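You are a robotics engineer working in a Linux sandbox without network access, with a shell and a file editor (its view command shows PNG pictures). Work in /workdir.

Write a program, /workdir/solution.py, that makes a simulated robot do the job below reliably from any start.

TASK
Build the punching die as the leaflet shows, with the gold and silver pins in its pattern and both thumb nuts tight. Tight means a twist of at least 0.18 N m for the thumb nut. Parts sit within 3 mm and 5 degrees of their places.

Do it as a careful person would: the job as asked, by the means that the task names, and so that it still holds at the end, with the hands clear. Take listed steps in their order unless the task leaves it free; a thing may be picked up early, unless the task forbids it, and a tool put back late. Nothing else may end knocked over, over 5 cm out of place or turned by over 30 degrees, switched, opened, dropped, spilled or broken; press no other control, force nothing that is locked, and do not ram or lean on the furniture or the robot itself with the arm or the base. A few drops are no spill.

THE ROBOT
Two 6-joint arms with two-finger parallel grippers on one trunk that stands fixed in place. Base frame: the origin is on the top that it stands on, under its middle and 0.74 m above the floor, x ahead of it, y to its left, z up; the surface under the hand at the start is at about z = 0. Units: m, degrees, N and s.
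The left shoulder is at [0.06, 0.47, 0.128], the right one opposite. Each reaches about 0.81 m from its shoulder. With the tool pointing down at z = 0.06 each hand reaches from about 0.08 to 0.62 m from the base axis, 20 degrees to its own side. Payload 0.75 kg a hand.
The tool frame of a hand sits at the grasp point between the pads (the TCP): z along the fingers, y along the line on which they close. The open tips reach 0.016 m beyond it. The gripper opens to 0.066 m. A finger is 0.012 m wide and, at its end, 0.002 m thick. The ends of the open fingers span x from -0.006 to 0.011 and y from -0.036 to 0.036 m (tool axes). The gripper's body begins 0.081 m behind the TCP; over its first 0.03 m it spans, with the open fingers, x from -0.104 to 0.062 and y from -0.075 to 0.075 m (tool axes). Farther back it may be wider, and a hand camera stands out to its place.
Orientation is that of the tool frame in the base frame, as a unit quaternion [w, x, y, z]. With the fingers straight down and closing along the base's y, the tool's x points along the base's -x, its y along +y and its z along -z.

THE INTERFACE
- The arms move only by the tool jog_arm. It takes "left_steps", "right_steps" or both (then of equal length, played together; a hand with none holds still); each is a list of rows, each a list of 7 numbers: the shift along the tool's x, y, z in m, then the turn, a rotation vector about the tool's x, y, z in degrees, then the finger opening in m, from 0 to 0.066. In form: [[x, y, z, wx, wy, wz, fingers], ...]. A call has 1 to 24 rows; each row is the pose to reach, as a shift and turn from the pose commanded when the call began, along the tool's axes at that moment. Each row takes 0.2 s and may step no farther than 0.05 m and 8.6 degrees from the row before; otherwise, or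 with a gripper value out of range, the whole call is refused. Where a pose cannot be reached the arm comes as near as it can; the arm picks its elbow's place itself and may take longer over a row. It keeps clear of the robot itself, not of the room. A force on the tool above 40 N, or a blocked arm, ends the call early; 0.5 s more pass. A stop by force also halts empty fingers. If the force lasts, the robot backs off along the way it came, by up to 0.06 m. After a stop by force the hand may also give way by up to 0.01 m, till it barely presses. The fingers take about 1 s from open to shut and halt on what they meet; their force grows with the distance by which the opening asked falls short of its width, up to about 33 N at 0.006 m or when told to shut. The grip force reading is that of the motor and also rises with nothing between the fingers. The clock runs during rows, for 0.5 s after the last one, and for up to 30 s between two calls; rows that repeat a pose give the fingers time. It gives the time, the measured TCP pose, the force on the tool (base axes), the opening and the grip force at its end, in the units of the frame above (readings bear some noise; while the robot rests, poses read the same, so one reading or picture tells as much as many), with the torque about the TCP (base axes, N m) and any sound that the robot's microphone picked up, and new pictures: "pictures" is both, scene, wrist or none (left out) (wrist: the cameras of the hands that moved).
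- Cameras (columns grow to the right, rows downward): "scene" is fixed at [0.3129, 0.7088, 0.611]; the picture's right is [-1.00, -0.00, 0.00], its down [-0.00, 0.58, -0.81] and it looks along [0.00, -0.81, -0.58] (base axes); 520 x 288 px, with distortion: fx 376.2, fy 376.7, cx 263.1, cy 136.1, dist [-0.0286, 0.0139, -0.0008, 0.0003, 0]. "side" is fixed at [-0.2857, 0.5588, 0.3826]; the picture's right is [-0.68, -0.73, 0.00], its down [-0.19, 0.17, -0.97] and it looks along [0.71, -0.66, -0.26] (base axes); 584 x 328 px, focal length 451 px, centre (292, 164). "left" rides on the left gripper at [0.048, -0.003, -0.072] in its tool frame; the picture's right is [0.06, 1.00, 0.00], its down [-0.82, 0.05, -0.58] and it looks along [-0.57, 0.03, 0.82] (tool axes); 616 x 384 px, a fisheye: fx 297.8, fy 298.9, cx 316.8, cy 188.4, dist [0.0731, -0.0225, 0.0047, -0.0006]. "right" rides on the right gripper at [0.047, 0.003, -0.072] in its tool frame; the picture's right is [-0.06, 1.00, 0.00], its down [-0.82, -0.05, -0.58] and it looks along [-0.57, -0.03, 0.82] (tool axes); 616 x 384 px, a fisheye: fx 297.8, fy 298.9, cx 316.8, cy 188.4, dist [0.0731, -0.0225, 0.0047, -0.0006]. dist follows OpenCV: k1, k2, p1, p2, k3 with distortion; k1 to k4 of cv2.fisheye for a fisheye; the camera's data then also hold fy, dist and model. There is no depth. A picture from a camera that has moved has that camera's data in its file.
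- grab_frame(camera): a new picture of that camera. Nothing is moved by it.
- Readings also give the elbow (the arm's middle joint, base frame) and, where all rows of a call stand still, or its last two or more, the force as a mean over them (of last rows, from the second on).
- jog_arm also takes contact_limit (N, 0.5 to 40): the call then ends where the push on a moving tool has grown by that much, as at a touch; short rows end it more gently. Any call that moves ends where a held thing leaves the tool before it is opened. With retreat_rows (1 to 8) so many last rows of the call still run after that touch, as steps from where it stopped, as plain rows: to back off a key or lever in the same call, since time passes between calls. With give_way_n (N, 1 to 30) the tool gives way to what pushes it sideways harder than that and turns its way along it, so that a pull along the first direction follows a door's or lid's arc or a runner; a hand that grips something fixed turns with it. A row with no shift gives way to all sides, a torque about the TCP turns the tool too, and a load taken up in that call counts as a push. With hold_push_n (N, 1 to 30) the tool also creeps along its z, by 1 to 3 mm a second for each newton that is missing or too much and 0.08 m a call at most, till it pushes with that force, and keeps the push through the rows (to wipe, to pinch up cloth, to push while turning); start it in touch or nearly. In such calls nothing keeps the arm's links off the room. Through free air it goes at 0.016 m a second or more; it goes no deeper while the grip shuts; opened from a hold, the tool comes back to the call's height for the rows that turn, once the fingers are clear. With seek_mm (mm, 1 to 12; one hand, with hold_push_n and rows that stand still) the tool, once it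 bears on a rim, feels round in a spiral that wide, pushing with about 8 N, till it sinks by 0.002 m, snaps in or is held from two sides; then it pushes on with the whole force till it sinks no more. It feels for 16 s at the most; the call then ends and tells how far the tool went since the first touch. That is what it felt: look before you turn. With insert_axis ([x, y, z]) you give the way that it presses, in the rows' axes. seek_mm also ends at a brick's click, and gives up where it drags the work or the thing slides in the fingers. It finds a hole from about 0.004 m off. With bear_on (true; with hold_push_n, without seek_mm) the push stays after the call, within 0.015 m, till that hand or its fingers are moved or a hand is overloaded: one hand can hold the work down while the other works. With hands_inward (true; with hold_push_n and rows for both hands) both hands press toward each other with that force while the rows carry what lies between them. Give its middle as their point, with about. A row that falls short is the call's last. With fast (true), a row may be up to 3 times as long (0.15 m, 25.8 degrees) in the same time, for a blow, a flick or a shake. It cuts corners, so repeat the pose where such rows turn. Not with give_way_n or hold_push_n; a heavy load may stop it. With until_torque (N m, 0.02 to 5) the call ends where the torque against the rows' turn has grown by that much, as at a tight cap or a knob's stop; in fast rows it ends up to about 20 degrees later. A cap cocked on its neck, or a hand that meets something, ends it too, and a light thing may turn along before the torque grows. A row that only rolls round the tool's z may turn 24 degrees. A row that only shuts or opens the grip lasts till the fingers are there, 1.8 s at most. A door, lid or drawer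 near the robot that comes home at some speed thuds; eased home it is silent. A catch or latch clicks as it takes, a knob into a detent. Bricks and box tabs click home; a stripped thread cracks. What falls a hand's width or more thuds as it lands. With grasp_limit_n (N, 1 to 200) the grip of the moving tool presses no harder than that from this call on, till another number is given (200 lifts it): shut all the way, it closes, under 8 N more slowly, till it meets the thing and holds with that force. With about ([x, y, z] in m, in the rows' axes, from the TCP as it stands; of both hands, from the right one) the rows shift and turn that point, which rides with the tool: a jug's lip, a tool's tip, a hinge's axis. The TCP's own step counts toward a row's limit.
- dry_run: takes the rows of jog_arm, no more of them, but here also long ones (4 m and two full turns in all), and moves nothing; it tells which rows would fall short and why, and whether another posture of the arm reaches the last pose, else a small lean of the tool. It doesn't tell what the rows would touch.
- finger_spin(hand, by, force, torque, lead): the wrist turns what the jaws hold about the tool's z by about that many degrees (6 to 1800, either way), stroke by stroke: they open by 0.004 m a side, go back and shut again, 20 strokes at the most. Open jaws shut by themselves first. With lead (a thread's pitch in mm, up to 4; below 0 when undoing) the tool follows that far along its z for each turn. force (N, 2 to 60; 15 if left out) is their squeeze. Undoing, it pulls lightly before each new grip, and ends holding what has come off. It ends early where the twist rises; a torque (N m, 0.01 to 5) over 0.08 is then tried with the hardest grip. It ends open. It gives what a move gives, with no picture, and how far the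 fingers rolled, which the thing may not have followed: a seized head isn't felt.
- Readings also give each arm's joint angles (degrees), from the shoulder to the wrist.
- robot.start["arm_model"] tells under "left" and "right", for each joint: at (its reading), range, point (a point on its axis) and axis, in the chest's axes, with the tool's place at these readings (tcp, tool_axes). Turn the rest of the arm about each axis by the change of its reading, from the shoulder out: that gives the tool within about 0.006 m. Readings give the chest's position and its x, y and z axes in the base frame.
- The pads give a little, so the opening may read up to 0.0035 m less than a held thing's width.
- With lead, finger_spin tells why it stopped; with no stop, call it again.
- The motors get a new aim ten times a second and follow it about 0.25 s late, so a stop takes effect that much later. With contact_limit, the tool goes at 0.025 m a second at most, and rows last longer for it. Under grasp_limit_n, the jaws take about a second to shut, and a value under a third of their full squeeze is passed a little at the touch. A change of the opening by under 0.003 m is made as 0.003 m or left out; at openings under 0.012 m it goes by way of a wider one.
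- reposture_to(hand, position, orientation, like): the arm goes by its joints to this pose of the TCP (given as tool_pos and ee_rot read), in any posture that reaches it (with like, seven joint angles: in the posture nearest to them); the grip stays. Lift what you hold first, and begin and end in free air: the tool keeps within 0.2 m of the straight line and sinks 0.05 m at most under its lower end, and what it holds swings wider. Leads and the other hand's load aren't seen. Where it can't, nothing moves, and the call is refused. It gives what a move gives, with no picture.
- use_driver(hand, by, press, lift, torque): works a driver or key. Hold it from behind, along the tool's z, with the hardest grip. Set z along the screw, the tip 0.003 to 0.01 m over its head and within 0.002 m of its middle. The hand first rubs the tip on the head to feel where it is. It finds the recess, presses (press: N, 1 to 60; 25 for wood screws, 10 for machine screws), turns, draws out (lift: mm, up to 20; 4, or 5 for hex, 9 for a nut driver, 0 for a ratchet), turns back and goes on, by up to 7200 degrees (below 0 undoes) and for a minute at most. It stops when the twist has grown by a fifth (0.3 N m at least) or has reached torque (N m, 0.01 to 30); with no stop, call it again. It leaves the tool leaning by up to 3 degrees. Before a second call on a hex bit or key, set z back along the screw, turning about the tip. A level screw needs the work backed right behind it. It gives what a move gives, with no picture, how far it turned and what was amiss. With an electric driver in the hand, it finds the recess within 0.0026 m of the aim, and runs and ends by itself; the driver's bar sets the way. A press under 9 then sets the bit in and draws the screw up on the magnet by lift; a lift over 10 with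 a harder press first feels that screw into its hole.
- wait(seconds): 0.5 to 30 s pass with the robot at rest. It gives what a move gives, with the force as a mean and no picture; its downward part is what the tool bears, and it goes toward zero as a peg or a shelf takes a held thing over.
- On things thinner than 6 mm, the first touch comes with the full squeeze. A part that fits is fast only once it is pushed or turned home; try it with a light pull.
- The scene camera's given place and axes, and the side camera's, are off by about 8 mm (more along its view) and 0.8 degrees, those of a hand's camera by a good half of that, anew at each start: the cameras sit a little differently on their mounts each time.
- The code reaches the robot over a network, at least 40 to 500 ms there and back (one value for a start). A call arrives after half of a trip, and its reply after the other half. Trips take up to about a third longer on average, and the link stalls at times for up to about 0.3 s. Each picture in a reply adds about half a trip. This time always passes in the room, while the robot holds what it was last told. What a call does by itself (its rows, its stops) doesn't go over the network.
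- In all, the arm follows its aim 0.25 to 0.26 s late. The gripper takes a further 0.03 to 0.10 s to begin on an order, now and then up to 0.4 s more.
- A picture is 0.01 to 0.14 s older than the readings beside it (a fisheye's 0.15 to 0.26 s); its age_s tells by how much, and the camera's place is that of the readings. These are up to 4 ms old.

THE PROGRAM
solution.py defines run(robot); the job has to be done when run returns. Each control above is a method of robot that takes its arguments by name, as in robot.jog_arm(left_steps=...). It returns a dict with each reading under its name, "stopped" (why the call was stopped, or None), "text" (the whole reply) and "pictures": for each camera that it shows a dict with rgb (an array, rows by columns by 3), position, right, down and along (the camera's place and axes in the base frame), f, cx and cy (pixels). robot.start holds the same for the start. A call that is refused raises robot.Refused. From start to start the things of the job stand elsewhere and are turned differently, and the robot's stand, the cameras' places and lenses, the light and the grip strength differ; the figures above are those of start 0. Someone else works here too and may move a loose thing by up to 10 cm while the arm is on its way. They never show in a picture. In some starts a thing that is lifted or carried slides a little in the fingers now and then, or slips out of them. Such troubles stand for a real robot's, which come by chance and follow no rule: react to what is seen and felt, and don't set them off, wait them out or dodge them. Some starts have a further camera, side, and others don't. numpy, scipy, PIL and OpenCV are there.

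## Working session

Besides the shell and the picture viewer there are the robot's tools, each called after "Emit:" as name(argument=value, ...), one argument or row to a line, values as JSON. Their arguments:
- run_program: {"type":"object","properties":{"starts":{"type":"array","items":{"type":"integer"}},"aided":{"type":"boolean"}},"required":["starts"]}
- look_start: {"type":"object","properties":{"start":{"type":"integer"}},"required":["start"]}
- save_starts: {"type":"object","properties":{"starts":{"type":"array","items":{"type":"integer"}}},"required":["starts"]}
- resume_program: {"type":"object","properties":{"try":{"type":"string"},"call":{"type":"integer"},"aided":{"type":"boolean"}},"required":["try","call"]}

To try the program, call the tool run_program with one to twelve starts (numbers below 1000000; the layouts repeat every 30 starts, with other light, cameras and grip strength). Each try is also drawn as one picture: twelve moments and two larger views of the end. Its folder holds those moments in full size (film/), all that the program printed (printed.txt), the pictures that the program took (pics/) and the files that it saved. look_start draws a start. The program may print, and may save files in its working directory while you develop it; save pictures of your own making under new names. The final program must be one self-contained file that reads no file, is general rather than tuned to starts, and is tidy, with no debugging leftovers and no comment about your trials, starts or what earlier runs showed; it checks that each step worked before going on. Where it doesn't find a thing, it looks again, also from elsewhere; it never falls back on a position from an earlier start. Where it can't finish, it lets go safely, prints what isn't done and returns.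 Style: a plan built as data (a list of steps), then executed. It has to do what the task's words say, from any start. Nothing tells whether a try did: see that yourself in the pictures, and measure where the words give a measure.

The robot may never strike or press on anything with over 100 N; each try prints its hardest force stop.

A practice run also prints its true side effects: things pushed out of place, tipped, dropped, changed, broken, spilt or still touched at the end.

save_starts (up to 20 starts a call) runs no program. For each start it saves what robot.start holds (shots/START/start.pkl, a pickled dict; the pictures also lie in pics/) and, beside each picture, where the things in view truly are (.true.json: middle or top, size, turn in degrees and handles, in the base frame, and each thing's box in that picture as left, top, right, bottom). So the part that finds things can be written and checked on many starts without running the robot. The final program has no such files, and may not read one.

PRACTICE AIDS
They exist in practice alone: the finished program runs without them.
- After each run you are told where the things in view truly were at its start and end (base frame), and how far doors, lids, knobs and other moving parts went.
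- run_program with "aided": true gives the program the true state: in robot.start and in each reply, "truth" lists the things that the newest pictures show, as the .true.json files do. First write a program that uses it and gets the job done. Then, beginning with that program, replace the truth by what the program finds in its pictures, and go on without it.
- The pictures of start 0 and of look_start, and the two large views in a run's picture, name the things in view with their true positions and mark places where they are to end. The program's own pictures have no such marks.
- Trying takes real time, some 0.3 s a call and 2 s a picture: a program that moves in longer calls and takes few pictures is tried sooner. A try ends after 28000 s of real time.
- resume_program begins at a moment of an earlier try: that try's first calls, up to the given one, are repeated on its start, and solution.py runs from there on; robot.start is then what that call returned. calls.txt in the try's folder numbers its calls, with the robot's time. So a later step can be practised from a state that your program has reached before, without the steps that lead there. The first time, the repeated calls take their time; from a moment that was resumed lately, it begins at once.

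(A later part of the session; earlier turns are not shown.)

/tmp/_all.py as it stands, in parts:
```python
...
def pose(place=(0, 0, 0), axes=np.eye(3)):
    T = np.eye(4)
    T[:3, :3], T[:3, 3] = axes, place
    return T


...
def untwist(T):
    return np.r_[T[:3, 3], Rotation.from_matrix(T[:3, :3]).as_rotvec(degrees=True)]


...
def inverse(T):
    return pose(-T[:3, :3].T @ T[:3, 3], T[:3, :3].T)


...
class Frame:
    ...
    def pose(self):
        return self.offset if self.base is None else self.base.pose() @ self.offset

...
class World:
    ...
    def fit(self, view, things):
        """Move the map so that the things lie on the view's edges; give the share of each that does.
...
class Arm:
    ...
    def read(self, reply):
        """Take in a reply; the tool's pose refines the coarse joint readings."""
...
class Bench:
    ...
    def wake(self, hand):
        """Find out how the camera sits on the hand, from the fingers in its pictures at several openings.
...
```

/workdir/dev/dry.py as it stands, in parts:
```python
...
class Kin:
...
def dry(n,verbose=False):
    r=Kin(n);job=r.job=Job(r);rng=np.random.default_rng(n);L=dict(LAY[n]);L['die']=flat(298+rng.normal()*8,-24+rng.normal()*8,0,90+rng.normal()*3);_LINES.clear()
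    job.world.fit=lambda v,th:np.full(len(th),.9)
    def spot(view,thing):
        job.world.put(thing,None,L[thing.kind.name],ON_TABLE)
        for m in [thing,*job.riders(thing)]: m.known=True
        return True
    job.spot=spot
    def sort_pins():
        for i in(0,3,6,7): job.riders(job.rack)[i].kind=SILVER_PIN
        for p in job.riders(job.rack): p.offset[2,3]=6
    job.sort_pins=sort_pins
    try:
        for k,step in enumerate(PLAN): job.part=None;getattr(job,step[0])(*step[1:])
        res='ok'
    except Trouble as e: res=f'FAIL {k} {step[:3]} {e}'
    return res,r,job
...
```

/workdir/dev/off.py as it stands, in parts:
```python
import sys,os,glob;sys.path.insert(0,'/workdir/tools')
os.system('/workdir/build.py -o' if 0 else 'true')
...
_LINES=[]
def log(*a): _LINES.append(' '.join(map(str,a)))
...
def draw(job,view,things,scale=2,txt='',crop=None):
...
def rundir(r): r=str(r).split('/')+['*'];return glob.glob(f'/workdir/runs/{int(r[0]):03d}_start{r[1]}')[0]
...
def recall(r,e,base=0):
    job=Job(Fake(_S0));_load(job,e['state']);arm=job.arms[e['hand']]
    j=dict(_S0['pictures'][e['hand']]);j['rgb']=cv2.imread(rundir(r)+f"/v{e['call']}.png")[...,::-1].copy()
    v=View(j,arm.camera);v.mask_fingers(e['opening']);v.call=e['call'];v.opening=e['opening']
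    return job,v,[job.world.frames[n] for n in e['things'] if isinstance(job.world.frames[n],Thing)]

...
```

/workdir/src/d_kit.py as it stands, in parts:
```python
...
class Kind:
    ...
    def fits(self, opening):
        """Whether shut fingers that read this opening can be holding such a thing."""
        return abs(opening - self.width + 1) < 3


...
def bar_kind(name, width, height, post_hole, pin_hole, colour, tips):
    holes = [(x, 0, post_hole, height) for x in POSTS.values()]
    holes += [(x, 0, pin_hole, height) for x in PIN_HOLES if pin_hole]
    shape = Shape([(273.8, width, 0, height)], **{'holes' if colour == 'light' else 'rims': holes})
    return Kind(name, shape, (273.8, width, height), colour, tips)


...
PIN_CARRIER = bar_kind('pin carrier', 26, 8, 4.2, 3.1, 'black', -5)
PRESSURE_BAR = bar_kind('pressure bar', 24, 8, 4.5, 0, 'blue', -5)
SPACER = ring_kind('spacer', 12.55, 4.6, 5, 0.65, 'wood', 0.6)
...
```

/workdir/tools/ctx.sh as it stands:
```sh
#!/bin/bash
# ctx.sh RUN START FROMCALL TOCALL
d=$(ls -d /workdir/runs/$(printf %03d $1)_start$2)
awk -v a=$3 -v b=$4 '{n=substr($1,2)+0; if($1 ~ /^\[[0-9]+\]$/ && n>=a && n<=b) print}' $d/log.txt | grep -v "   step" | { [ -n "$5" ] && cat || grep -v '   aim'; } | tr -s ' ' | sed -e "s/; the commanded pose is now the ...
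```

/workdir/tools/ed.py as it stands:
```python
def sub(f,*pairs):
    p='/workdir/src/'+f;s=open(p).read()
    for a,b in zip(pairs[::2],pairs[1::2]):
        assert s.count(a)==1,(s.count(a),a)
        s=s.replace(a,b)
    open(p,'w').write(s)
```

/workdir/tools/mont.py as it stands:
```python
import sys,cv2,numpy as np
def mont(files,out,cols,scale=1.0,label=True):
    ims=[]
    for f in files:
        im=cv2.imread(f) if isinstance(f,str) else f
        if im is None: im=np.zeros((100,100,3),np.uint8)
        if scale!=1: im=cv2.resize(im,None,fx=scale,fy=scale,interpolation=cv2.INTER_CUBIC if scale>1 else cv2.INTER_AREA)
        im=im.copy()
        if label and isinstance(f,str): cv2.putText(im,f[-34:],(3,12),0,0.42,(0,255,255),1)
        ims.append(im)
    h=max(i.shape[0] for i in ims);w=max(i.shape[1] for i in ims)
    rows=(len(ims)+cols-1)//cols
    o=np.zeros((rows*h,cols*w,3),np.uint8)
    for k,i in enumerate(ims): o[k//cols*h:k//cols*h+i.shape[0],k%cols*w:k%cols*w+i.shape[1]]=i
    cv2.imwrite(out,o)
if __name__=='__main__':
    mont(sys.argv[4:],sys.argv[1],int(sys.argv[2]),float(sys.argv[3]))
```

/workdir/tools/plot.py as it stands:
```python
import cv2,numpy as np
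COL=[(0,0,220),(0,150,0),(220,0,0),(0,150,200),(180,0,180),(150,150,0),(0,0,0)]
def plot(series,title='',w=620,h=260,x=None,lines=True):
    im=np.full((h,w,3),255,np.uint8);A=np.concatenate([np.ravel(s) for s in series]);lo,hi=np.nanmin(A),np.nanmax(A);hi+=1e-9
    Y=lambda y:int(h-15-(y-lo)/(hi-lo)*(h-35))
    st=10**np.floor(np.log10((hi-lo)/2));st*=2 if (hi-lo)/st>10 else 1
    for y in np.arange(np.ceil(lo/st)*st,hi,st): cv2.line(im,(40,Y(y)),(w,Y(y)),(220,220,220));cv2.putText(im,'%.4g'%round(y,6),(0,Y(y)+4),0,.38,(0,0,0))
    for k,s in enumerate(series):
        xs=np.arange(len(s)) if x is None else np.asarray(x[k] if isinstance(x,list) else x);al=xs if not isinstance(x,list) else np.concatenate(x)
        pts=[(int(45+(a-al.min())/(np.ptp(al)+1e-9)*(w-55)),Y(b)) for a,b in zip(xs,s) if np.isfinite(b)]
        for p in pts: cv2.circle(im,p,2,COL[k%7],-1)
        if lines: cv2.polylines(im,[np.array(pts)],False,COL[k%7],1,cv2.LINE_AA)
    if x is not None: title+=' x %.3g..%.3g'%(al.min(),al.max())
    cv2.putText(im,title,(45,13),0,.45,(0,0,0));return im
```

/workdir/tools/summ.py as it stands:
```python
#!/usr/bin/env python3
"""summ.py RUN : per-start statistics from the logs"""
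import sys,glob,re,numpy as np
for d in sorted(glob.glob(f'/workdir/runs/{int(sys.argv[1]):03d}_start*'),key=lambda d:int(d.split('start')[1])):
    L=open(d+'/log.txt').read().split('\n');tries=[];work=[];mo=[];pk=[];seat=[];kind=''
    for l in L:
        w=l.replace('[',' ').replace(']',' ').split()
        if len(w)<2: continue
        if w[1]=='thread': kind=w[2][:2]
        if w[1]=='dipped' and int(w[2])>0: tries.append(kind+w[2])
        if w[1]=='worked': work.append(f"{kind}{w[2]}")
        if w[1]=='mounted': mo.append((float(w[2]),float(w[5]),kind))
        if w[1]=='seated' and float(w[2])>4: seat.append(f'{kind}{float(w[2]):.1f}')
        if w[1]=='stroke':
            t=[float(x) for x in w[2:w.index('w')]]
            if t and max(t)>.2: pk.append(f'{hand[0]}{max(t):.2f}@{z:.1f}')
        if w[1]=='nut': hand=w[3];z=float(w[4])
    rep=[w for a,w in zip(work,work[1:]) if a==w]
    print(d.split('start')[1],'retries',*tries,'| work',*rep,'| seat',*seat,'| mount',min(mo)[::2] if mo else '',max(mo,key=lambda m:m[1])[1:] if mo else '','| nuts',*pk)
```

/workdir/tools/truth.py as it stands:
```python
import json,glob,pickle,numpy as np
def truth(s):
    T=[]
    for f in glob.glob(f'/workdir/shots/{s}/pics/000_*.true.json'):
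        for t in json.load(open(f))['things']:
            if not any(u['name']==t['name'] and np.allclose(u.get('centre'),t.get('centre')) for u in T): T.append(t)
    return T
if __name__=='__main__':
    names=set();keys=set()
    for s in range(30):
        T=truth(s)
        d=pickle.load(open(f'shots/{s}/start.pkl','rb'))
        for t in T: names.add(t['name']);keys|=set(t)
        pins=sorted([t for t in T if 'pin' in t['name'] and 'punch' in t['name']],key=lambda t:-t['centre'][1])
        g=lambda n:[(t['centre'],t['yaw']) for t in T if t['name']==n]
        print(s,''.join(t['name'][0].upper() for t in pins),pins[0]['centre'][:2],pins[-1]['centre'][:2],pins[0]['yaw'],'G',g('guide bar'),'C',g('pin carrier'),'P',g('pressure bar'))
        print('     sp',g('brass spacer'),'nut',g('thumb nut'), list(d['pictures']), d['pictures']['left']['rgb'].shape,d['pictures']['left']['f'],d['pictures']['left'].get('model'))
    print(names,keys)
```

```bash
cd /workdir && python3 - <<'E'
import sys;sys.path.insert(0,'/workdir/tools')
from ed import sub
sub('d_kit.py',"bar_kind('pressure bar', 24, 8,","bar_kind('pressure bar', 23.8, 8,")
E
cat > /tmp/a.py <<'E'
exec(open('/workdir/dev/off.py').read())
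import re
for d in sorted(glob.glob('/workdir/runs/03[35]_start*')):
    r=f"{int(d.split('/')[-1][:3])}/{d.split('start')[1]}";L=open(d+'/log.txt').read().split('\n')
    i=[k for k,l in enumerate(L) if 'STEP 5 ' in l][0];j=[k for k,l in enumerate(L) if 'STEP 6 ' in l][0]
    n=int(L[i+1].split('fit#')[1].split()[0]);m=int(L[j+1].split('fit#')[1].split()[0]);F=fits(r)
    ref=recall(r,F[m])[0].one[PRESSURE_BAR].pose()
    job,v,th=recall(r,F[n]);bar=th[0];bar.known=False;_LINES.clear();ok=job.spot(v,bar)
    print(r,ok,untwist(inverse(ref)@bar.pose())[[0,1,5]],[l.split('pressu:')[1][:4] for l in _LINES if 'pressu:' in l])
E
python3 /tmp/a.py; ./build.py;  sed -i 's/^    job.sort_pins=sort_pins/    job.sort_pins=sort_pins/' dev/dry.py; timeout 200 python3 dev/dry.py 1
```

```text
33/112 True [ 0.1   0.43 -0.02] ['0.72', '0.59', '0.59']
33/113 True [-0.02 -0.33 -0.01] ['0.77']
33/114 True [ 0.07 -0.28 -0.  ] ['0.66', '0.51', '0.38']
33/115 True [-0.18 -0.51 -0.02] ['0.85']
33/116 True [ 0.05  0.28 -0.01] ['0.70', '0.34', '0.39']
33/117 True [-0.03 -0.38 -0.01] ['0.76', '0.57', '0.43']
33/118 True [ 0.25  0.28 -0.03] ['0.98']
33/119 True [ 0.1  -0.23 -0.  ] ['0.72', '0.51']
33/120 True [-0.17 -0.33 -0.02] ['0.86']
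33/123 True [ 0.26  0.43 -0.04] ['0.71', '0.35']
33/124 True [ 0.13  0.42 -0.02] ['0.83']
33/130 True [ 0.13  0.23 -0.02] ['0.74', '0.36']
35/134 True [ 0.13  0.38 -0.  ] ['0.74', '0.34']
35/135 True [-0.03 -0.25 -0.01] ['0.76', '0.55', '0.44']
35/136 True [ 0.12 -0.28 -0.  ] ['0.71', '0.44', '0.46']
35/137 True [ 0.24  0.46 -0.03] ['0.73', '0.57']
35/138 True [ 0.15  0.29 -0.02] ['0.71', '0.51']
35/139 True [ 0.1  -0.32  0.  ] ['0.78', '0.50']
35/140 True [ 0.21  0.42 -0.02] ['0.73', '0.38']
35/141 True [-0.09 -0.42 -0.02] ['0.75']
35/142 True [2.02 2.84 0.05] ['0.73', '0.40', '0.51']
35/143 True [-0.16 -0.34 -0.02] ['0.74']
35/144 True [ 0.04 -0.34 -0.  ] ['0.81']
35/145 True [-0.06 -0.41 -0.02] ['0.74', '0.31']
1 ok 713 199 1304 [(6.5, 5.6, 'thread pressure bar'), (8.9, 0.0, 'thread silver pin')] (6.5, 5.6, 'thread pressure bar')
```

```bash
cd /workdir && cat > /tmp/a.py <<'E'
exec(open('/workdir/dev/off.py').read())
ims=[]
for r in ('33/114','35/136'):
    d=rundir(r);L=open(d+'/log.txt').read().split('\n')
    i=[k for k,l in enumerate(L) if 'STEP 5 ' in l][0]
    n=int(L[i+1].split('fit#')[1].split()[0]);F=fits(r)
    job,v,th=recall(r,F[n]);job.world.fit(v,th);ims.append(draw(job,v,th,3,r,(100,20,560,170)))
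mont(ims,'/workdir/v/m1.png',1)
E
python3 /tmp/a.py
```

```text
(no output)
```

View /workdir/v/m1.png

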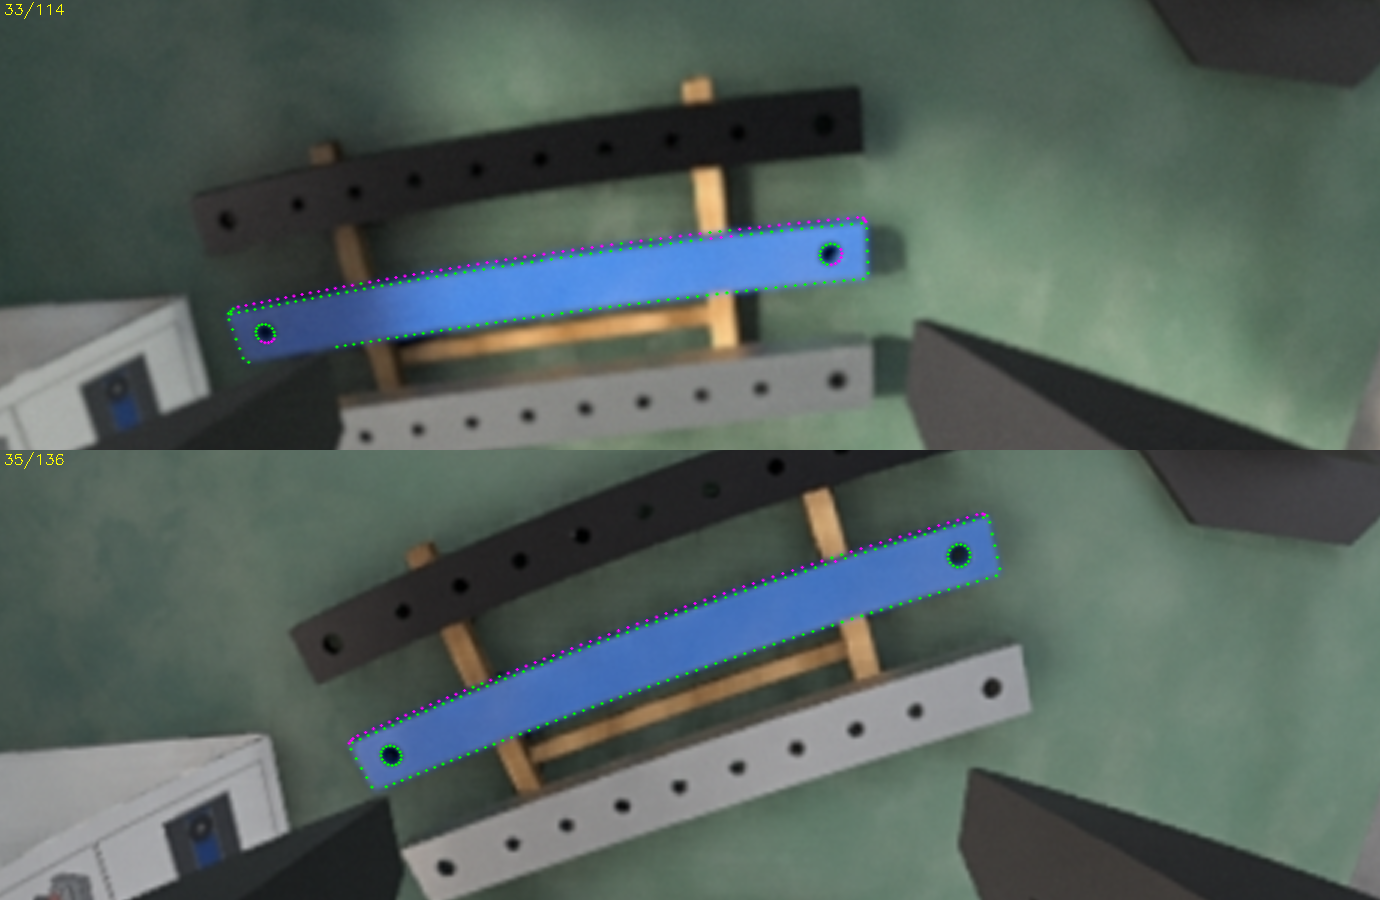

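Emit:
run_program(
  starts=[137,142,143,146,147,148,149,150,151,152,153,154],
)

```text
start 137: the program ran to its end; ended at 1917 s after 930 calls; force stops 0; side effects: none; picture: runs/036_start137/film.png
truly, at the start (base frame, m): guide bar middle [0.378, -0.261, 0.019], turned -27.0 degrees; pin carrier middle [0.329, -0.357, 0.016], turned -27.0 degrees; pressure bar middle [0.353, -0.31, 0.016], turned -27.0 degrees; long punch pin middle [0.417, 0.077, 0.032], turned -99.0 degrees; short punch pin middle [0.423, 0.113, 0.03], turned -99.0 degrees; long punch pin middle [0.411, 0.042, 0.032], turned -99.0 degrees; short punch pin middle [0.405, 0.006, 0.03], turned -99.0 degrees; short punch pin middle [0.388, -0.1, 0.03], turned -99.0 degrees; long punch pin middle [0.4, -0.029, 0.032], turned -99.0 degrees; short punch pin middle [0.382, -0.136, 0.03], turned -99.0 degrees; long punch pin middle [0.394, -0.065, 0.032], turned -99.0 degrees; brass spacer middle [0.28, 0.287, 0.021], turned -105.0 degrees; urethane buffer middle [0.338, 0.271, 0.02], turned -105.0 degrees; brass spacer middle [0.265, 0.229, 0.021], turned -105.0 degrees; urethane buffer middle [0.323, 0.213, 0.02], turned -105.0 degrees; thumb nut middle [0.396, 0.256, 0.017], turned 75.0 degrees
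truly, at the end (base frame, m): guide bar middle [0.297, -0.025, 0.03], turned 90.0 degrees; pin carrier middle [0.297, -0.025, 0.061], turned 90.0 degrees; pressure bar middle [0.297, -0.025, 0.078], turned 90.0 degrees; long punch pin middle [0.297, 0.064, 0.049], turned -103.0 degrees; short punch pin middle [0.297, 0.039, 0.051], turned -122.0 degrees; long punch pin middle [0.297, 0.013, 0.049], turned -105.0 degrees; short punch pin middle [0.297, -0.012, 0.051], turned -122.0 degrees; short punch pin middle [0.297, -0.037, 0.051], turned -89.0 degrees; long punch pin middle [0.297, -0.063, 0.049], turned -92.0 degrees; short punch pin middle [0.297, -0.088, 0.051], turned -75.0 degrees; long punch pin middle [0.297, -0.114, 0.049], turned -91.0 degrees; brass spacer middle [0.297, 0.097, 0.02], turned -120.0 degrees; urethane buffer middle [0.297, 0.097, 0.046], turned -120.0 degrees; brass spacer middle [0.297, -0.147, 0.02], turned -75.0 degrees; urethane buffer middle [0.297, -0.147, 0.047], turned -166.0 degrees; thumb nut middle [0.297, 0.097, 0.089], turned -163.0 degrees
trouble ('mount', spacer, 'right') 99 the spacer is not where it was
all steps done 930 1916.8

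start 142: the program ran to its end; ended at 1756 s after 1054 calls; force stops 0; side effects: none; picture: runs/036_start142/film.png
truly, at the start (base frame, m): guide bar middle [0.371, -0.255, 0.019], turned -19.0 degrees; pin carrier middle [0.335, -0.357, 0.016], turned -19.0 degrees; pressure bar middle [0.353, -0.307, 0.016], turned -19.0 degrees; long punch pin middle [0.427, 0.068, 0.032], turned -91.0 degrees; short punch pin middle [0.428, 0.104, 0.03], turned -91.0 degrees; long punch pin middle [0.426, 0.032, 0.032], turned -91.0 degrees; short punch pin middle [0.425, -0.004, 0.03], turned -91.0 degrees; short punch pin middle [0.423, -0.112, 0.03], turned -91.0 degrees; long punch pin middle [0.424, -0.04, 0.032], turned -91.0 degrees; short punch pin middle [0.422, -0.148, 0.03], turned -91.0 degrees; long punch pin middle [0.424, -0.076, 0.032], turned -91.0 degrees; brass spacer middle [0.269, 0.286, 0.021], turned -87.0 degrees; urethane buffer middle [0.329, 0.289, 0.02], turned -87.0 degrees; brass spacer middle [0.272, 0.226, 0.021], turned -87.0 degrees; urethane buffer middle [0.332, 0.229, 0.02], turned -87.0 degrees; thumb nut middle [0.389, 0.292, 0.017], turned 93.0 degrees
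truly, at the end (base frame, m): guide bar middle [0.297, -0.025, 0.03], turned 90.0 degrees; pin carrier middle [0.297, -0.025, 0.061], turned 90.0 degrees; pressure bar middle [0.297, -0.025, 0.079], turned 90.0 degrees; long punch pin middle [0.298, 0.063, 0.049], turned -105.0 degrees; short punch pin middle [0.298, 0.038, 0.051], turned -149.0 degrees; long punch pin middle [0.297, 0.012, 0.049], turned -105.0 degrees; short punch pin middle [0.297, -0.013, 0.051], turned -135.0 degrees; short punch pin middle [0.298, -0.038, 0.051], turned -75.0 degrees; long punch pin middle [0.298, -0.064, 0.049], turned -74.0 degrees; short punch pin middle [0.298, -0.089, 0.051], turned -75.0 degrees; long punch pin middle [0.298, -0.115, 0.049], turned -89.0 degrees; brass spacer middle [0.297, 0.097, 0.02], turned -105.0 degrees; urethane buffer middle [0.297, 0.098, 0.047], turned -104.0 degrees; brass spacer middle [0.297, -0.147, 0.02], turned -135.0 degrees; urethane buffer middle [0.298, -0.147, 0.047], turned -150.0 degrees; thumb nut middle [0.297, 0.097, 0.09], turned 101.0 degrees
trouble ('mount', pressure bar, 'right') 619 the right arm stopped early (stopped in row 7 (right hand): the held thing left the tool; 
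all steps done 1054 1755.8

start 143: the program ran to its end; ended at 1785 s after 929 calls; force stops 0; side effects: none; picture: runs/036_start143/film.png
truly, at the start (base frame, m): guide bar middle [0.312, -0.253, 0.019], turned 4.0 degrees; pin carrier middle [0.319, -0.361, 0.016], turned 4.0 degrees; pressure bar middle [0.315, -0.308, 0.016], turned 4.0 degrees; long punch pin middle [0.381, 0.051, 0.032], turned -91.0 degrees; short punch pin middle [0.382, 0.087, 0.03], turned -91.0 degrees; long punch pin middle [0.381, 0.015, 0.032], turned -91.0 degrees; short punch pin middle [0.38, -0.021, 0.03], turned -91.0 degrees; short punch pin middle [0.378, -0.129, 0.03], turned -91.0 degrees; long punch pin middle [0.38, -0.057, 0.032], turned -91.0 degrees; short punch pin middle [0.378, -0.165, 0.03], turned -91.0 degrees; long punch pin middle [0.379, -0.093, 0.032], turned -91.0 degrees; brass spacer middle [0.282, 0.257, 0.021], turned -104.0 degrees; urethane buffer middle [0.34, 0.242, 0.02], turned -104.0 degrees; brass spacer middle [0.268, 0.198, 0.021], turned -104.0 degrees; urethane buffer middle [0.326, 0.184, 0.02], turned -104.0 degrees; thumb nut middle [0.399, 0.228, 0.017], turned 76.0 degrees
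truly, at the end (base frame, m): guide bar middle [0.297, -0.025, 0.03], turned 90.0 degrees; pin carrier middle [0.297, -0.026, 0.061], turned 90.0 degrees; pressure bar middle [0.297, -0.025, 0.078], turned 90.0 degrees; long punch pin middle [0.296, 0.063, 0.049], turned -92.0 degrees; short punch pin middle [0.296, 0.038, 0.051], turned -105.0 degrees; long punch pin middle [0.296, 0.012, 0.049], turned -90.0 degrees; short punch pin middle [0.297, -0.013, 0.051], turned -105.0 degrees; short punch pin middle [0.297, -0.038, 0.051], turned -60.0 degrees; long punch pin middle [0.297, -0.063, 0.049], turned -89.0 degrees; short punch pin middle [0.297, -0.089, 0.051], turned -60.0 degrees; long punch pin middle [0.297, -0.114, 0.049], turned -75.0 degrees; brass spacer middle [0.297, 0.097, 0.02], turned -122.0 degrees; urethane buffer middle [0.297, 0.097, 0.046], turned -131.0 degrees; brass spacer middle [0.297, -0.147, 0.02], turned -119.0 degrees; urethane buffer middle [0.297, -0.147, 0.047], turned -152.0 degrees; thumb nut middle [0.297, 0.097, 0.089], turned -141.0 degrees
trouble ('mount', thumb nut, 'right') 655 the right arm stopped early (stopped in row 7 (right hand): the held thing left the tool; 
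all steps done 929 1784.9

start 146: the program ran to its end; ended at 1575 s after 979 calls; force stops 0; side effects: none; picture: runs/036_start146/film.png
truly, at the start (base frame, m): guide bar middle [0.422, -0.275, 0.019], turned -26.0 degrees; pin carrier middle [0.375, -0.372, 0.016], turned -26.0 degrees; pressure bar middle [0.398, -0.324, 0.016], turned -26.0 degrees; short punch pin middle [0.494, 0.096, 0.03], turned -116.0 degrees; short punch pin middle [0.447, -0.001, 0.03], turned -116.0 degrees; short punch pin middle [0.4, -0.098, 0.03], turned -116.0 degrees; long punch pin middle [0.432, -0.033, 0.032], turned -116.0 degrees; short punch pin middle [0.385, -0.13, 0.03], turned -116.0 degrees; long punch pin middle [0.416, -0.066, 0.032], turned -116.0 degrees; brass spacer middle [0.171, 0.289, 0.021], turned -107.0 degrees; urethane buffer middle [0.229, 0.271, 0.02], turned -107.0 degrees; brass spacer middle [0.153, 0.231, 0.021], turned -107.0 degrees; urethane buffer middle [0.211, 0.213, 0.02], turned -107.0 degrees; thumb nut middle [0.286, 0.252, 0.017], turned 73.0 degrees; thumb nut middle [0.268, 0.195, 0.017], turned 73.0 degrees; die plate middle [0.297, -0.025, 0.047], turned -90.0 degrees
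truly, at the end (base frame, m): guide bar middle [0.297, -0.025, 0.03], turned 90.0 degrees; pin carrier middle [0.297, -0.025, 0.061], turned 90.0 degrees; pressure bar middle [0.297, -0.025, 0.078], turned 90.0 degrees; brass spacer middle [0.297, 0.097, 0.02], turned -104.0 degrees; urethane buffer middle [0.297, 0.097, 0.046], turned -120.0 degrees; brass spacer middle [0.298, -0.146, 0.02], turned -134.0 degrees; urethane buffer middle [0.297, -0.147, 0.047], turned -133.0 degrees; thumb nut middle [0.297, 0.097, 0.089], turned -143.0 degrees; thumb nut middle [0.297, -0.147, 0.089], turned 73.0 degrees; binding disc middle [0.276, 0.401, 0.026], turned -90.0 degrees; binding disc middle [0.276, 0.439, 0.026], turned -90.0 degrees; binding disc middle [0.276, 0.363, 0.026], turned -90.0 degrees; binding disc middle [0.276, 0.477, 0.026], turned -90.0 degrees; binding disc middle [0.338, 0.401, 0.026], turned -90.0 degrees; binding disc middle [0.338, 0.439, 0.026], turned -90.0 degrees; binding disc middle [0.338, 0.363, 0.026], turned -90.0 degrees
trouble ('mount', buffer, 'right') 247 the buffer is not where it was
all steps done 979 1575.4

start 147: the program ran to its end; ended at 1533 s after 923 calls; force stops 0; side effects: none; picture: runs/036_start147/film.png
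truly, at the start (base frame, m): guide bar middle [0.307, -0.241, 0.019], turned 17.0 degrees; pin carrier middle [0.338, -0.344, 0.016], turned 17.0 degrees; pressure bar middle [0.323, -0.293, 0.016], turned 17.0 degrees; long punch pin middle [0.422, 0.066, 0.032], turned -88.0 degrees; short punch pin middle [0.421, 0.102, 0.03], turned -88.0 degrees; long punch pin middle [0.424, 0.03, 0.032], turned -88.0 degrees; short punch pin middle [0.425, -0.006, 0.03], turned -88.0 degrees; short punch pin middle [0.429, -0.114, 0.03], turned -88.0 degrees; long punch pin middle [0.426, -0.042, 0.032], turned -88.0 degrees; short punch pin middle [0.431, -0.15, 0.03], turned -88.0 degrees; long punch pin middle [0.428, -0.078, 0.032], turned -88.0 degrees; brass spacer middle [0.351, 0.234, 0.021], turned -64.0 degrees; urethane buffer middle [0.405, 0.26, 0.02], turned -64.0 degrees; brass spacer middle [0.377, 0.18, 0.021], turned -64.0 degrees; urethane buffer middle [0.431, 0.206, 0.02], turned -64.0 degrees; thumb nut middle [0.459, 0.286, 0.017], turned 116.0 degrees
truly, at the end (base frame, m): guide bar middle [0.297, -0.025, 0.03], turned 90.0 degrees; pin carrier middle [0.297, -0.025, 0.061], turned 90.0 degrees; pressure bar middle [0.296, -0.025, 0.078], turned 90.0 degrees; urethane buffer middle [0.297, -0.147, 0.047], turned -121.0 degrees; thumb nut middle [0.297, 0.097, 0.089], turned -130.0 degrees; thumb nut middle [0.297, -0.147, 0.089], turned 66.0 degrees; binding disc middle [0.276, 0.401, 0.026], turned -90.0 degrees; binding disc middle [0.276, 0.439, 0.026], turned -90.0 degrees; binding disc middle [0.276, 0.363, 0.026], turned -90.0 degrees; binding disc middle [0.276, 0.477, 0.026], turned -90.0 degrees; binding disc middle [0.338, 0.401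, 0.026], turned -90.0 degrees; binding disc middle [0.338, 0.439, 0.026], turned -90.0 degrees; binding disc middle [0.338, 0.363, 0.026], turned -90.0 degrees; binding disc middle [0.338, 0.477, 0.026], turned -90.0 degrees; disc rack middle [0.337, 0.42, 0.01], turned -90.0 degrees; binding disc middle [0.4, 0.401, 0.026], turned -90.0 degrees
all steps done 923 1532.8

start 148: the program ran to its end; ended at 1640 s after 955 calls; force stops 0; side effects: none; picture: runs/036_start148/film.png
truly, at the start (base frame, m): guide bar middle [0.291, -0.278, 0.019], turned -3.0 degrees; pin carrier middle [0.285, -0.386, 0.016], turned -3.0 degrees; pressure bar middle [0.288, -0.333, 0.016], turned -3.0 degrees; long punch pin middle [0.445, 0.054, 0.032], turned -101.0 degrees; short punch pin middle [0.453, 0.089, 0.03], turned -101.0 degrees; long punch pin middle [0.438, 0.018, 0.032], turned -101.0 degrees; short punch pin middle [0.431, -0.017, 0.03], turned -101.0 degrees; short punch pin middle [0.41, -0.123, 0.03], turned -101.0 degrees; long punch pin middle [0.424, -0.052, 0.032], turned -101.0 degrees; short punch pin middle [0.402, -0.158, 0.03], turned -101.0 degrees; long punch pin middle [0.417, -0.088, 0.032], turned -101.0 degrees; brass spacer middle [0.232, 0.292, 0.021], turned -108.0 degrees; urethane buffer middle [0.289, 0.273, 0.02], turned -108.0 degrees; brass spacer middle [0.213, 0.235, 0.021], turned -108.0 degrees; urethane buffer middle [0.27, 0.216, 0.02], turned -108.0 degrees; thumb nut middle [0.346, 0.254, 0.017], turned 72.0 degrees
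truly, at the end (base frame, m): guide bar middle [0.297, -0.025, 0.03], turned 90.0 degrees; pin carrier middle [0.297, -0.025, 0.061], turned 90.0 degrees; pressure bar middle [0.296, -0.025, 0.078], turned 90.0 degrees; long punch pin middle [0.296, 0.063, 0.049], turned -120.0 degrees; short punch pin middle [0.297, 0.038, 0.051], turned -120.0 degrees; long punch pin middle [0.296, 0.012, 0.049], turned -106.0 degrees; short punch pin middle [0.296, -0.013, 0.051], turned -135.0 degrees; short punch pin middle [0.297, -0.038, 0.051], turned -90.0 degrees; long punch pin middle [0.297, -0.064, 0.049], turned -92.0 degrees; short punch pin middle [0.297, -0.089, 0.051], turned -90.0 degrees; long punch pin middle [0.297, -0.115, 0.049], turned -90.0 degrees; urethane buffer middle [0.297, 0.097, 0.046], turned -134.0 degrees; urethane buffer middle [0.297, -0.147, 0.047], turned -151.0 degrees; thumb nut middle [0.297, 0.097, 0.089], turned -163.0 degrees; thumb nut middle [0.297, -0.147, 0.09], turned 62.0 degrees; binding disc middle [0.276, 0.401, 0.026], turned -90.0 degrees
all steps done 955 1640.3

start 149: the program ran to its end; ended at 1515 s after 901 calls; force stops 0; side effects: none; picture: runs/036_start149/film.png
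truly, at the start (base frame, m): guide bar middle [0.354, -0.249, 0.019], turned 18.0 degrees; pin carrier middle [0.387, -0.352, 0.016], turned 18.0 degrees; pressure bar middle [0.371, -0.301, 0.016], turned 18.0 degrees; long punch pin middle [0.415, 0.067, 0.032], turned -96.0 degrees; short punch pin middle [0.419, 0.103, 0.03], turned -96.0 degrees; long punch pin middle [0.412, 0.031, 0.032], turned -96.0 degrees; short punch pin middle [0.408, -0.005, 0.03], turned -96.0 degrees; short punch pin middle [0.397, -0.112, 0.03], turned -96.0 degrees; long punch pin middle [0.405, -0.041, 0.032], turned -96.0 degrees; short punch pin middle [0.394, -0.148, 0.03], turned -96.0 degrees; long punch pin middle [0.401, -0.076, 0.032], turned -96.0 degrees; brass spacer middle [0.281, 0.26, 0.021], turned -95.0 degrees; urethane buffer middle [0.341, 0.255, 0.02], turned -95.0 degrees; brass spacer middle [0.276, 0.2, 0.021], turned -95.0 degrees; urethane buffer middle [0.336, 0.195, 0.02], turned -95.0 degrees; thumb nut middle [0.401, 0.25, 0.017], turned 85.0 degrees
truly, at the end (base frame, m): guide bar middle [0.297, -0.025, 0.03], turned 90.0 degrees; pin carrier middle [0.297, -0.025, 0.061], turned 90.0 degrees; pressure bar middle [0.297, -0.025, 0.078], turned 90.0 degrees; long punch pin middle [0.297, 0.064, 0.049], turned -92.0 degrees; short punch pin middle [0.297, 0.038, 0.051], turned -127.0 degrees; long punch pin middle [0.297, 0.013, 0.049], turned -104.0 degrees; short punch pin middle [0.297, -0.013, 0.051], turned -135.0 degrees; short punch pin middle [0.297, -0.037, 0.051], turned -61.0 degrees; long punch pin middle [0.297, -0.063, 0.049], turned -90.0 degrees; short punch pin middle [0.297, -0.088, 0.051], turned -75.0 degrees; long punch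 pin middle [0.297, -0.114, 0.049], turned -74.0 degrees; brass spacer middle [0.297, 0.097, 0.02], turned -104.0 degrees; urethane buffer middle [0.297, 0.097, 0.047], turned -139.0 degrees; brass spacer middle [0.297, -0.147, 0.02], turned -146.0 degrees; urethane buffer middle [0.297, -0.147, 0.047], turned -149.0 degrees; thumb nut middle [0.297, 0.097, 0.089], turned -116.0 degrees
trouble ('mount', guide bar, 'right') 143 the right arm stopped early (stopped in row 7 (right hand): the held thing left the tool; 
trouble ('screw', 'right', 0.3) 844 SVD did not converge
all steps done 901 1515.4

start 150: the program ran to its end; ended at 1451 s after 942 calls; force stops 0; side effects: none; picture: runs/036_start150/film.png
truly, at the start (base frame, m): guide bar middle [0.399, -0.254, 0.019], turned 13.0 degrees; pin carrier middle [0.423, -0.359, 0.016], turned 13.0 degrees; pressure bar middle [0.411, -0.307, 0.016], turned 13.0 degrees; long punch pin middle [0.442, 0.046, 0.032], turned -85.0 degrees; short punch pin middle [0.439, 0.082, 0.03], turned -85.0 degrees; long punch pin middle [0.445, 0.01, 0.032], turned -85.0 degrees; short punch pin middle [0.448, -0.026, 0.03], turned -85.0 degrees; short punch pin middle [0.457, -0.133, 0.03], turned -85.0 degrees; long punch pin middle [0.451, -0.062, 0.032], turned -85.0 degrees; short punch pin middle [0.459, -0.169, 0.03], turned -85.0 degrees; long punch pin middle [0.454, -0.097, 0.032], turned -85.0 degrees; brass spacer middle [0.353, 0.231, 0.021], turned -84.0 degrees; urethane buffer middle [0.413, 0.237, 0.02], turned -84.0 degrees; brass spacer middle [0.359, 0.172, 0.021], turned -84.0 degrees; urethane buffer middle [0.419, 0.178, 0.02], turned -84.0 degrees; thumb nut middle [0.473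, 0.243, 0.017], turned 96.0 degrees
truly, at the end (base frame, m): guide bar middle [0.297, -0.025, 0.03], turned 90.0 degrees; pin carrier middle [0.297, -0.025, 0.061], turned 90.0 degrees; pressure bar middle [0.296, -0.025, 0.078], turned 90.0 degrees; long punch pin middle [0.297, 0.064, 0.049], turned -92.0 degrees; short punch pin middle [0.297, 0.039, 0.051], turned -90.0 degrees; long punch pin middle [0.297, 0.013, 0.049], turned -90.0 degrees; short punch pin middle [0.298, -0.012, 0.051], turned -105.0 degrees; short punch pin middle [0.298, -0.037, 0.051], turned -75.0 degrees; long punch pin middle [0.298, -0.063, 0.049], turned -75.0 degrees; short punch pin middle [0.298, -0.088, 0.051], turned -60.0 degrees; long punch pin middle [0.298, -0.114, 0.049], turned -75.0 degrees; brass spacer middle [0.297, 0.097, 0.02], turned -97.0 degrees; urethane buffer middle [0.296, 0.097, 0.046], turned -87.0 degrees; brass spacer middle [0.297, -0.147, 0.02], turned -123.0 degrees; urethane buffer middle [0.297, -0.147, 0.047], turned -117.0 degrees; thumb nut middle [0.297, 0.097, 0.089], turned -153.0 degrees
all steps done 942 1450.7

start 151: the program ran to its end; ended at 1648 s after 960 calls; force stops 0; side effects: none; picture: runs/036_start151/film.png
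truly, at the start (base frame, m): guide bar middle [0.341, -0.289, 0.019], turned -26.0 degrees; pin carrier middle [0.293, -0.386, 0.016], turned -26.0 degrees; pressure bar middle [0.317, -0.338, 0.016], turned -26.0 degrees; long punch pin middle [0.399, 0.08, 0.032], turned -84.0 degrees; short punch pin middle [0.396, 0.116, 0.03], turned -84.0 degrees; long punch pin middle [0.403, 0.045, 0.032], turned -84.0 degrees; short punch pin middle [0.407, 0.009, 0.03], turned -84.0 degrees; short punch pin middle [0.418, -0.099, 0.03], turned -84.0 degrees; long punch pin middle [0.41, -0.027, 0.032], turned -84.0 degrees; short punch pin middle [0.421, -0.134, 0.03], turned -84.0 degrees; long punch pin middle [0.414, -0.063, 0.032], turned -84.0 degrees; brass spacer middle [0.265, 0.296, 0.021], turned -114.0 degrees; urethane buffer middle [0.32, 0.272, 0.02], turned -114.0 degrees; brass spacer middle [0.241, 0.242, 0.021], turned -114.0 degrees; urethane buffer middle [0.295, 0.217, 0.02], turned -114.0 degrees; thumb nut middle [0.375, 0.247, 0.017], turned 66.0 degrees
truly, at the end (base frame, m): guide bar middle [0.297, -0.025, 0.03], turned 90.0 degrees; pin carrier middle [0.297, -0.025, 0.061], turned 90.0 degrees; pressure bar middle [0.297, -0.025, 0.078], turned 90.0 degrees; long punch pin middle [0.296, 0.064, 0.049], turned -91.0 degrees; short punch pin middle [0.296, 0.038, 0.051], turned -105.0 degrees; long punch pin middle [0.296, 0.013, 0.049], turned -89.0 degrees; short punch pin middle [0.296, -0.013, 0.051], turned -105.0 degrees; long punch pin middle [0.296, -0.063, 0.049], turned -76.0 degrees; long punch pin middle [0.296, -0.114, 0.049], turned -75.0 degrees; brass spacer middle [0.297, 0.097, 0.02], turned -133.0 degrees; urethane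 buffer middle [0.296, 0.097, 0.047], turned -134.0 degrees; brass spacer middle [0.297, -0.148, 0.02], turned -172.0 degrees; urethane buffer middle [0.296, -0.147, 0.047], turned -166.0 degrees; thumb nut middle [0.297, 0.097, 0.089], turned -129.0 degrees; thumb nut middle [0.297, -0.147, 0.089], turned 15.0 degrees; binding disc middle [0.276, 0.401, 0.026], turned -90.0 degrees
all steps done 960 1647.7

start 152: the program ran to its end; ended at 1515 s after 923 calls; force stops 0; side effects: none; picture: runs/036_start152/film.png
truly, at the start (base frame, m): guide bar middle [0.304, -0.231, 0.019], turned -5.0 degrees; pin carrier middle [0.296, -0.338, 0.016], turned -5.0 degrees; pressure bar middle [0.3, -0.286, 0.016], turned -5.0 degrees; long punch pin middle [0.442, 0.075, 0.032], turned -105.0 degrees; short punch pin middle [0.451, 0.11, 0.03], turned -105.0 degrees; long punch pin middle [0.433, 0.04, 0.032], turned -105.0 degrees; short punch pin middle [0.424, 0.005, 0.03], turned -105.0 degrees; short punch pin middle [0.396, -0.099, 0.03], turned -105.0 degrees; long punch pin middle [0.415, -0.03, 0.032], turned -105.0 degrees; short punch pin middle [0.387, -0.134, 0.03], turned -105.0 degrees; long punch pin middle [0.406, -0.064, 0.032], turned -105.0 degrees; brass spacer middle [0.193, 0.288, 0.021], turned -114.0 degrees; urethane buffer middle [0.248, 0.264, 0.02], turned -114.0 degrees; brass spacer middle [0.169, 0.233, 0.021], turned -114.0 degrees; urethane buffer middle [0.224, 0.209, 0.02], turned -114.0 degrees; thumb nut middle [0.303, 0.24, 0.017], turned 66.0 degrees
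truly, at the end (base frame, m): guide bar middle [0.297, -0.025, 0.03], turned 90.0 degrees; pin carrier middle [0.297, -0.025, 0.061], turned 90.0 degrees; pressure bar middle [0.296, -0.025, 0.078], turned 90.0 degrees; long punch pin middle [0.297, 0.063, 0.049], turned -117.0 degrees; short punch pin middle [0.297, 0.038, 0.051], turned -120.0 degrees; long punch pin middle [0.297, 0.012, 0.049], turned -121.0 degrees; short punch pin middle [0.298, -0.013, 0.051], turned -134.0 degrees; short punch pin middle [0.297, -0.038, 0.051], turned -90.0 degrees; long punch pin middle [0.297, -0.064, 0.049], turned -90.0 degrees; short punch pin middle [0.297, -0.089, 0.051], turned -91.0 degrees; long punch pin middle [0.298, -0.115, 0.049], turned -90.0 degrees; brass spacer middle [0.297, 0.097, 0.02], turned -122.0 degrees; urethane buffer middle [0.297, 0.097, 0.046], turned -135.0 degrees; brass spacer middle [0.297, -0.148, 0.02], turned -134.0 degrees; urethane buffer middle [0.297, -0.147, 0.047], turned -164.0 degrees; thumb nut middle [0.297, 0.097, 0.089], turned -167.0 degrees
all steps done 923 1514.6

start 153: the program ran to its end; ended at 1597 s after 909 calls; force stops 0; side effects: none; picture: runs/036_start153/film.png
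truly, at the start (base frame, m): guide bar middle [0.367, -0.282, 0.019], turned -15.0 degrees; pin carrier middle [0.339, -0.387, 0.016], turned -15.0 degrees; pressure bar middle [0.353, -0.335, 0.016], turned -15.0 degrees; long punch pin middle [0.453, 0.035, 0.032], turned -99.0 degrees; short punch pin middle [0.459, 0.071, 0.03], turned -99.0 degrees; long punch pin middle [0.447, -0.001, 0.032], turned -99.0 degrees; short punch pin middle [0.441, -0.036, 0.03], turned -99.0 degrees; short punch pin middle [0.424, -0.143, 0.03], turned -99.0 degrees; long punch pin middle [0.436, -0.072, 0.032], turned -99.0 degrees; short punch pin middle [0.419, -0.178, 0.03], turned -99.0 degrees; long punch pin middle [0.43, -0.107, 0.032], turned -99.0 degrees; brass spacer middle [0.254, 0.239, 0.021], turned -93.0 degrees; urethane buffer middle [0.314, 0.236, 0.02], turned -93.0 degrees; brass spacer middle [0.251, 0.179, 0.021], turned -93.0 degrees; urethane buffer middle [0.311, 0.176, 0.02], turned -93.0 degrees; thumb nut middle [0.374, 0.233, 0.017], turned 87.0 degrees
truly, at the end (base frame, m): guide bar middle [0.297, -0.025, 0.03], turned 90.0 degrees; pin carrier middle [0.297, -0.025, 0.061], turned 90.0 degrees; pressure bar middle [0.297, -0.024, 0.078], turned 90.0 degrees; long punch pin middle [0.296, 0.064, 0.049], turned -105.0 degrees; short punch pin middle [0.297, 0.038, 0.051], turned -135.0 degrees; long punch pin middle [0.297, 0.013, 0.049], turned -104.0 degrees; short punch pin middle [0.297, -0.012, 0.051], turned -120.0 degrees; short punch pin middle [0.297, -0.038, 0.051], turned -75.0 degrees; long punch pin middle [0.297, -0.063, 0.049], turned -75.0 degrees; short punch pin middle [0.297, -0.088, 0.051], turned -75.0 degrees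; long punch pin middle [0.297, -0.114, 0.049], turned -88.0 degrees; brass spacer middle [0.297, 0.097, 0.02], turned -105.0 degrees; urethane buffer middle [0.296, 0.097, 0.046], turned -104.0 degrees; brass spacer middle [0.297, -0.147, 0.02], turned -135.0 degrees; urethane buffer middle [0.297, -0.147, 0.047], turned -150.0 degrees; thumb nut middle [0.297, 0.097, 0.089], turned -146.0 degrees
all steps done 909 1596.7

start 154: the program ran to its end; ended at 1744 s after 959 calls; force stops 0; side effects: none; picture: runs/036_start154/film.png
truly, at the start (base frame, m): guide bar middle [0.342, -0.237, 0.019], turned -4.0 degrees; pin carrier middle [0.334, -0.345, 0.016], turned -4.0 degrees; pressure bar middle [0.338, -0.292, 0.016], turned -4.0 degrees; long punch pin middle [0.381, 0.054, 0.032], turned -81.0 degrees; short punch pin middle [0.375, 0.09, 0.03], turned -81.0 degrees; long punch pin middle [0.386, 0.019, 0.032], turned -81.0 degrees; short punch pin middle [0.392, -0.017, 0.03], turned -81.0 degrees; short punch pin middle [0.408, -0.124, 0.03], turned -81.0 degrees; long punch pin middle [0.397, -0.053, 0.032], turned -81.0 degrees; short punch pin middle [0.414, -0.159, 0.03], turned -81.0 degrees; long punch pin middle [0.403, -0.088, 0.032], turned -81.0 degrees; brass spacer middle [0.367, 0.225, 0.021], turned -74.0 degrees; urethane buffer middle [0.425, 0.242, 0.02], turned -74.0 degrees; brass spacer middle [0.383, 0.168, 0.021], turned -74.0 degrees; urethane buffer middle [0.441, 0.184, 0.02], turned -74.0 degrees; thumb nut middle [0.483, 0.258, 0.017], turned 106.0 degrees
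truly, at the end (base frame, m): guide bar middle [0.297, -0.025, 0.03], turned 90.0 degrees; pin carrier middle [0.297, -0.025, 0.061], turned 90.0 degrees; pressure bar middle [0.296, -0.025, 0.078], turned 90.0 degrees; long punch pin middle [0.297, 0.063, 0.049], turned -90.0 degrees; short punch pin middle [0.297, 0.038, 0.051], turned -90.0 degrees; long punch pin middle [0.297, 0.012, 0.049], turned -89.0 degrees; short punch pin middle [0.297, -0.013, 0.051], turned -90.0 degrees; short punch pin middle [0.297, -0.038, 0.051], turned -60.0 degrees; long punch pin middle [0.296, -0.064, 0.049], turned -75.0 degrees; short punch pin middle [0.297, -0.089, 0.051], turned -60.0 degrees; long punch pin middle [0.297, -0.115, 0.049], turned -75.0 degrees; brass spacer middle [0.297, 0.098, 0.02], turned -91.0 degrees; urethane buffer middle [0.297, 0.097, 0.046], turned -104.0 degrees; urethane buffer middle [0.297, -0.147, 0.047], turned -135.0 degrees; thumb nut middle [0.297, 0.097, 0.089], turned -125.0 degrees; thumb nut middle [0.297, -0.147, 0.09], turned 24.0 degrees
trouble ('mount', thumb nut, 'right') 605 the thumb nut is not where it was
all steps done 959 1743.7
```

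```bash
cd /workdir; python3 tools/summ.py 36; W=200 tools/ctx.sh 36 149 825 862 | grep -v "  dip"| head -40; grep -h "wake \[" runs/036_start*/log.txt | tr -s ' ' | awk '{m=($3+0); gsub(/[][]/,""); s=($3+$4+$5)/3; printf "%.2f ", s} NR%18==0{print ""}'
```

```text
137 retries | work | seat | mount (0.53, 'th') (1.45, 'go') | nuts l0.32@81.1 r0.32@82.3 l0.25@81.4
142 retries go1 go1 | work | seat | mount (0.59, 'bu') (1.29, 'go') | nuts l0.49@83.0 r0.31@82.5 l0.23@82.1 l0.25@82.3
143 retries | work | seat | mount (0.6, 'si') (1.85, 'go') | nuts l0.32@82.4 r0.30@82.3 l0.33@81.8
146 retries | work | seat si4.2 | mount (0.59, 'go') (1.17, 'go') | nuts l0.32@82.6 r0.30@82.6 l0.36@82.6
147 retries | work | seat | mount (0.6, 'go') (1.44, 'go') | nuts l0.32@81.3 r0.32@82.3 l0.23@81.3 l0.35@81.4
148 retries | work | seat si6.1 | mount (0.67, 'si') (1.52, 'go') | nuts l0.31@82.3 r0.35@82.4 l0.37@82.5
149 retries | work | seat | mount (0.67, 'bu') (1.36, 'go') | nuts l0.33@82.0 r0.31@82.9 l0.33@82.4
150 retries | work | seat | mount (0.59, 'bu') (1.53, 'go') | nuts l0.31@82.2 r0.30@82.4 l0.29@82.7
151 retries gu1 | work | seat | mount (0.55, 'bu') (2.14, 'go') | nuts l0.33@81.8 r0.32@82.8 l0.40@81.8
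152 retries | work | seat | mount (0.64, 'go') (2.11, 'go') | nuts l0.32@82.1 r0.32@82.8 l0.32@81.7
153 retries | work | seat | mount (0.65, 'bu') (0.92, 'si') | nuts l0.35@82.4 r0.31@81.7 l0.26@82.2
154 retries | work | seat | mount (0.6, 'si') (2.12, 'go') | nuts l0.33@82.0 r0.26@82.1 r0.30@81.5 l0.29@82.2
[837] stroke [0.12 0.19 0.14 0.15 0.15 0.16 0.19 0.23 0.22 0.26 0.28 0.3 0.33] w 26.2 26.2
[839] STEP 29 screw right 0.3 t 1420.4 real 1766.87 10:40:05
[839] choose 1.33 9.47 [ 52.28 11.72 98.62 3.25 70.28 -39.98]
[839] pick thumb nut
[842] fit#230 die:0.93 guide :0.91 pin ca:0.95 pressu:0.94 buffer:0.60 thumb :0.77 thumb :0.88 prior 1.7 n 619
[844] TROUBLE SVD did not converge
[848] choose 1.34 8.82 [ 52.23 11.37 99.13 3.36 69.7 -40.23]
[848] pick thumb nut
[850] fit#232 die:0.93 guide :0.81 pin ca:0.95 pressu:0.90 buffer:0.60 thumb :0.74 thumb :0.91 prior 0.9 n 630
[852] fit#233 die:0.91 guide :0.88 pin ca:0.92 pressu:0.92 buffer:0.71 thumb :0.84 thumb :0.88 prior 0.8 n 592
[853] dip 12.81 told 10.81 left 0.95
[854] dip 12.81 told 11.81 left 0.34
[855] fit#234 die:0.88 guide :0.75 pin ca:0.87 pressu:0.95 buffer:0.71 thumb :0.87 prior 1.3 n 432
[855] closed in [-0.15 -0.74 -0.09 0.08 -0.06 0.21]
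[858] fit#235 die:0.89 guide :0.98 pin ca:0.98 pressu:0.79 buffer:0.78 thumb :0.81 prior 1.9 n 422
[858] nut at right 82.91 idle -0.04 die [302.88 -29.87 89.44]
[860] on nut [ 0.49 -0.27 -0.58 0.3 -0.33 0.13]
[861] grip 26.2
0.92 0.90 0.64 0.94 0.94 0.93 0.97 0.96 0.96 0.97 0.97 0.97 0.95 0.94 0.94 0.94 0.94 0.94 
0.98 0.98 0.98 0.96 0.96 0.95 0.94 0.93 0.94 0.96 0.95 0.96 0.93 0.92 0.92 0.50 0.61 0.96 
0.97 0.96 0.96 0.97 0.96 0.51 0.98 0.98 0.98 0.96 0.96 0.96 0.96 0.96 0.96 0.98 0.97 0.98 
0.97 0.97 0.97 0.96 0.96 0.96 0.96 0.96 0.96 0.96 0.96 0.95 0.93 0.93 0.93 0.95 0.95 0.95 
```

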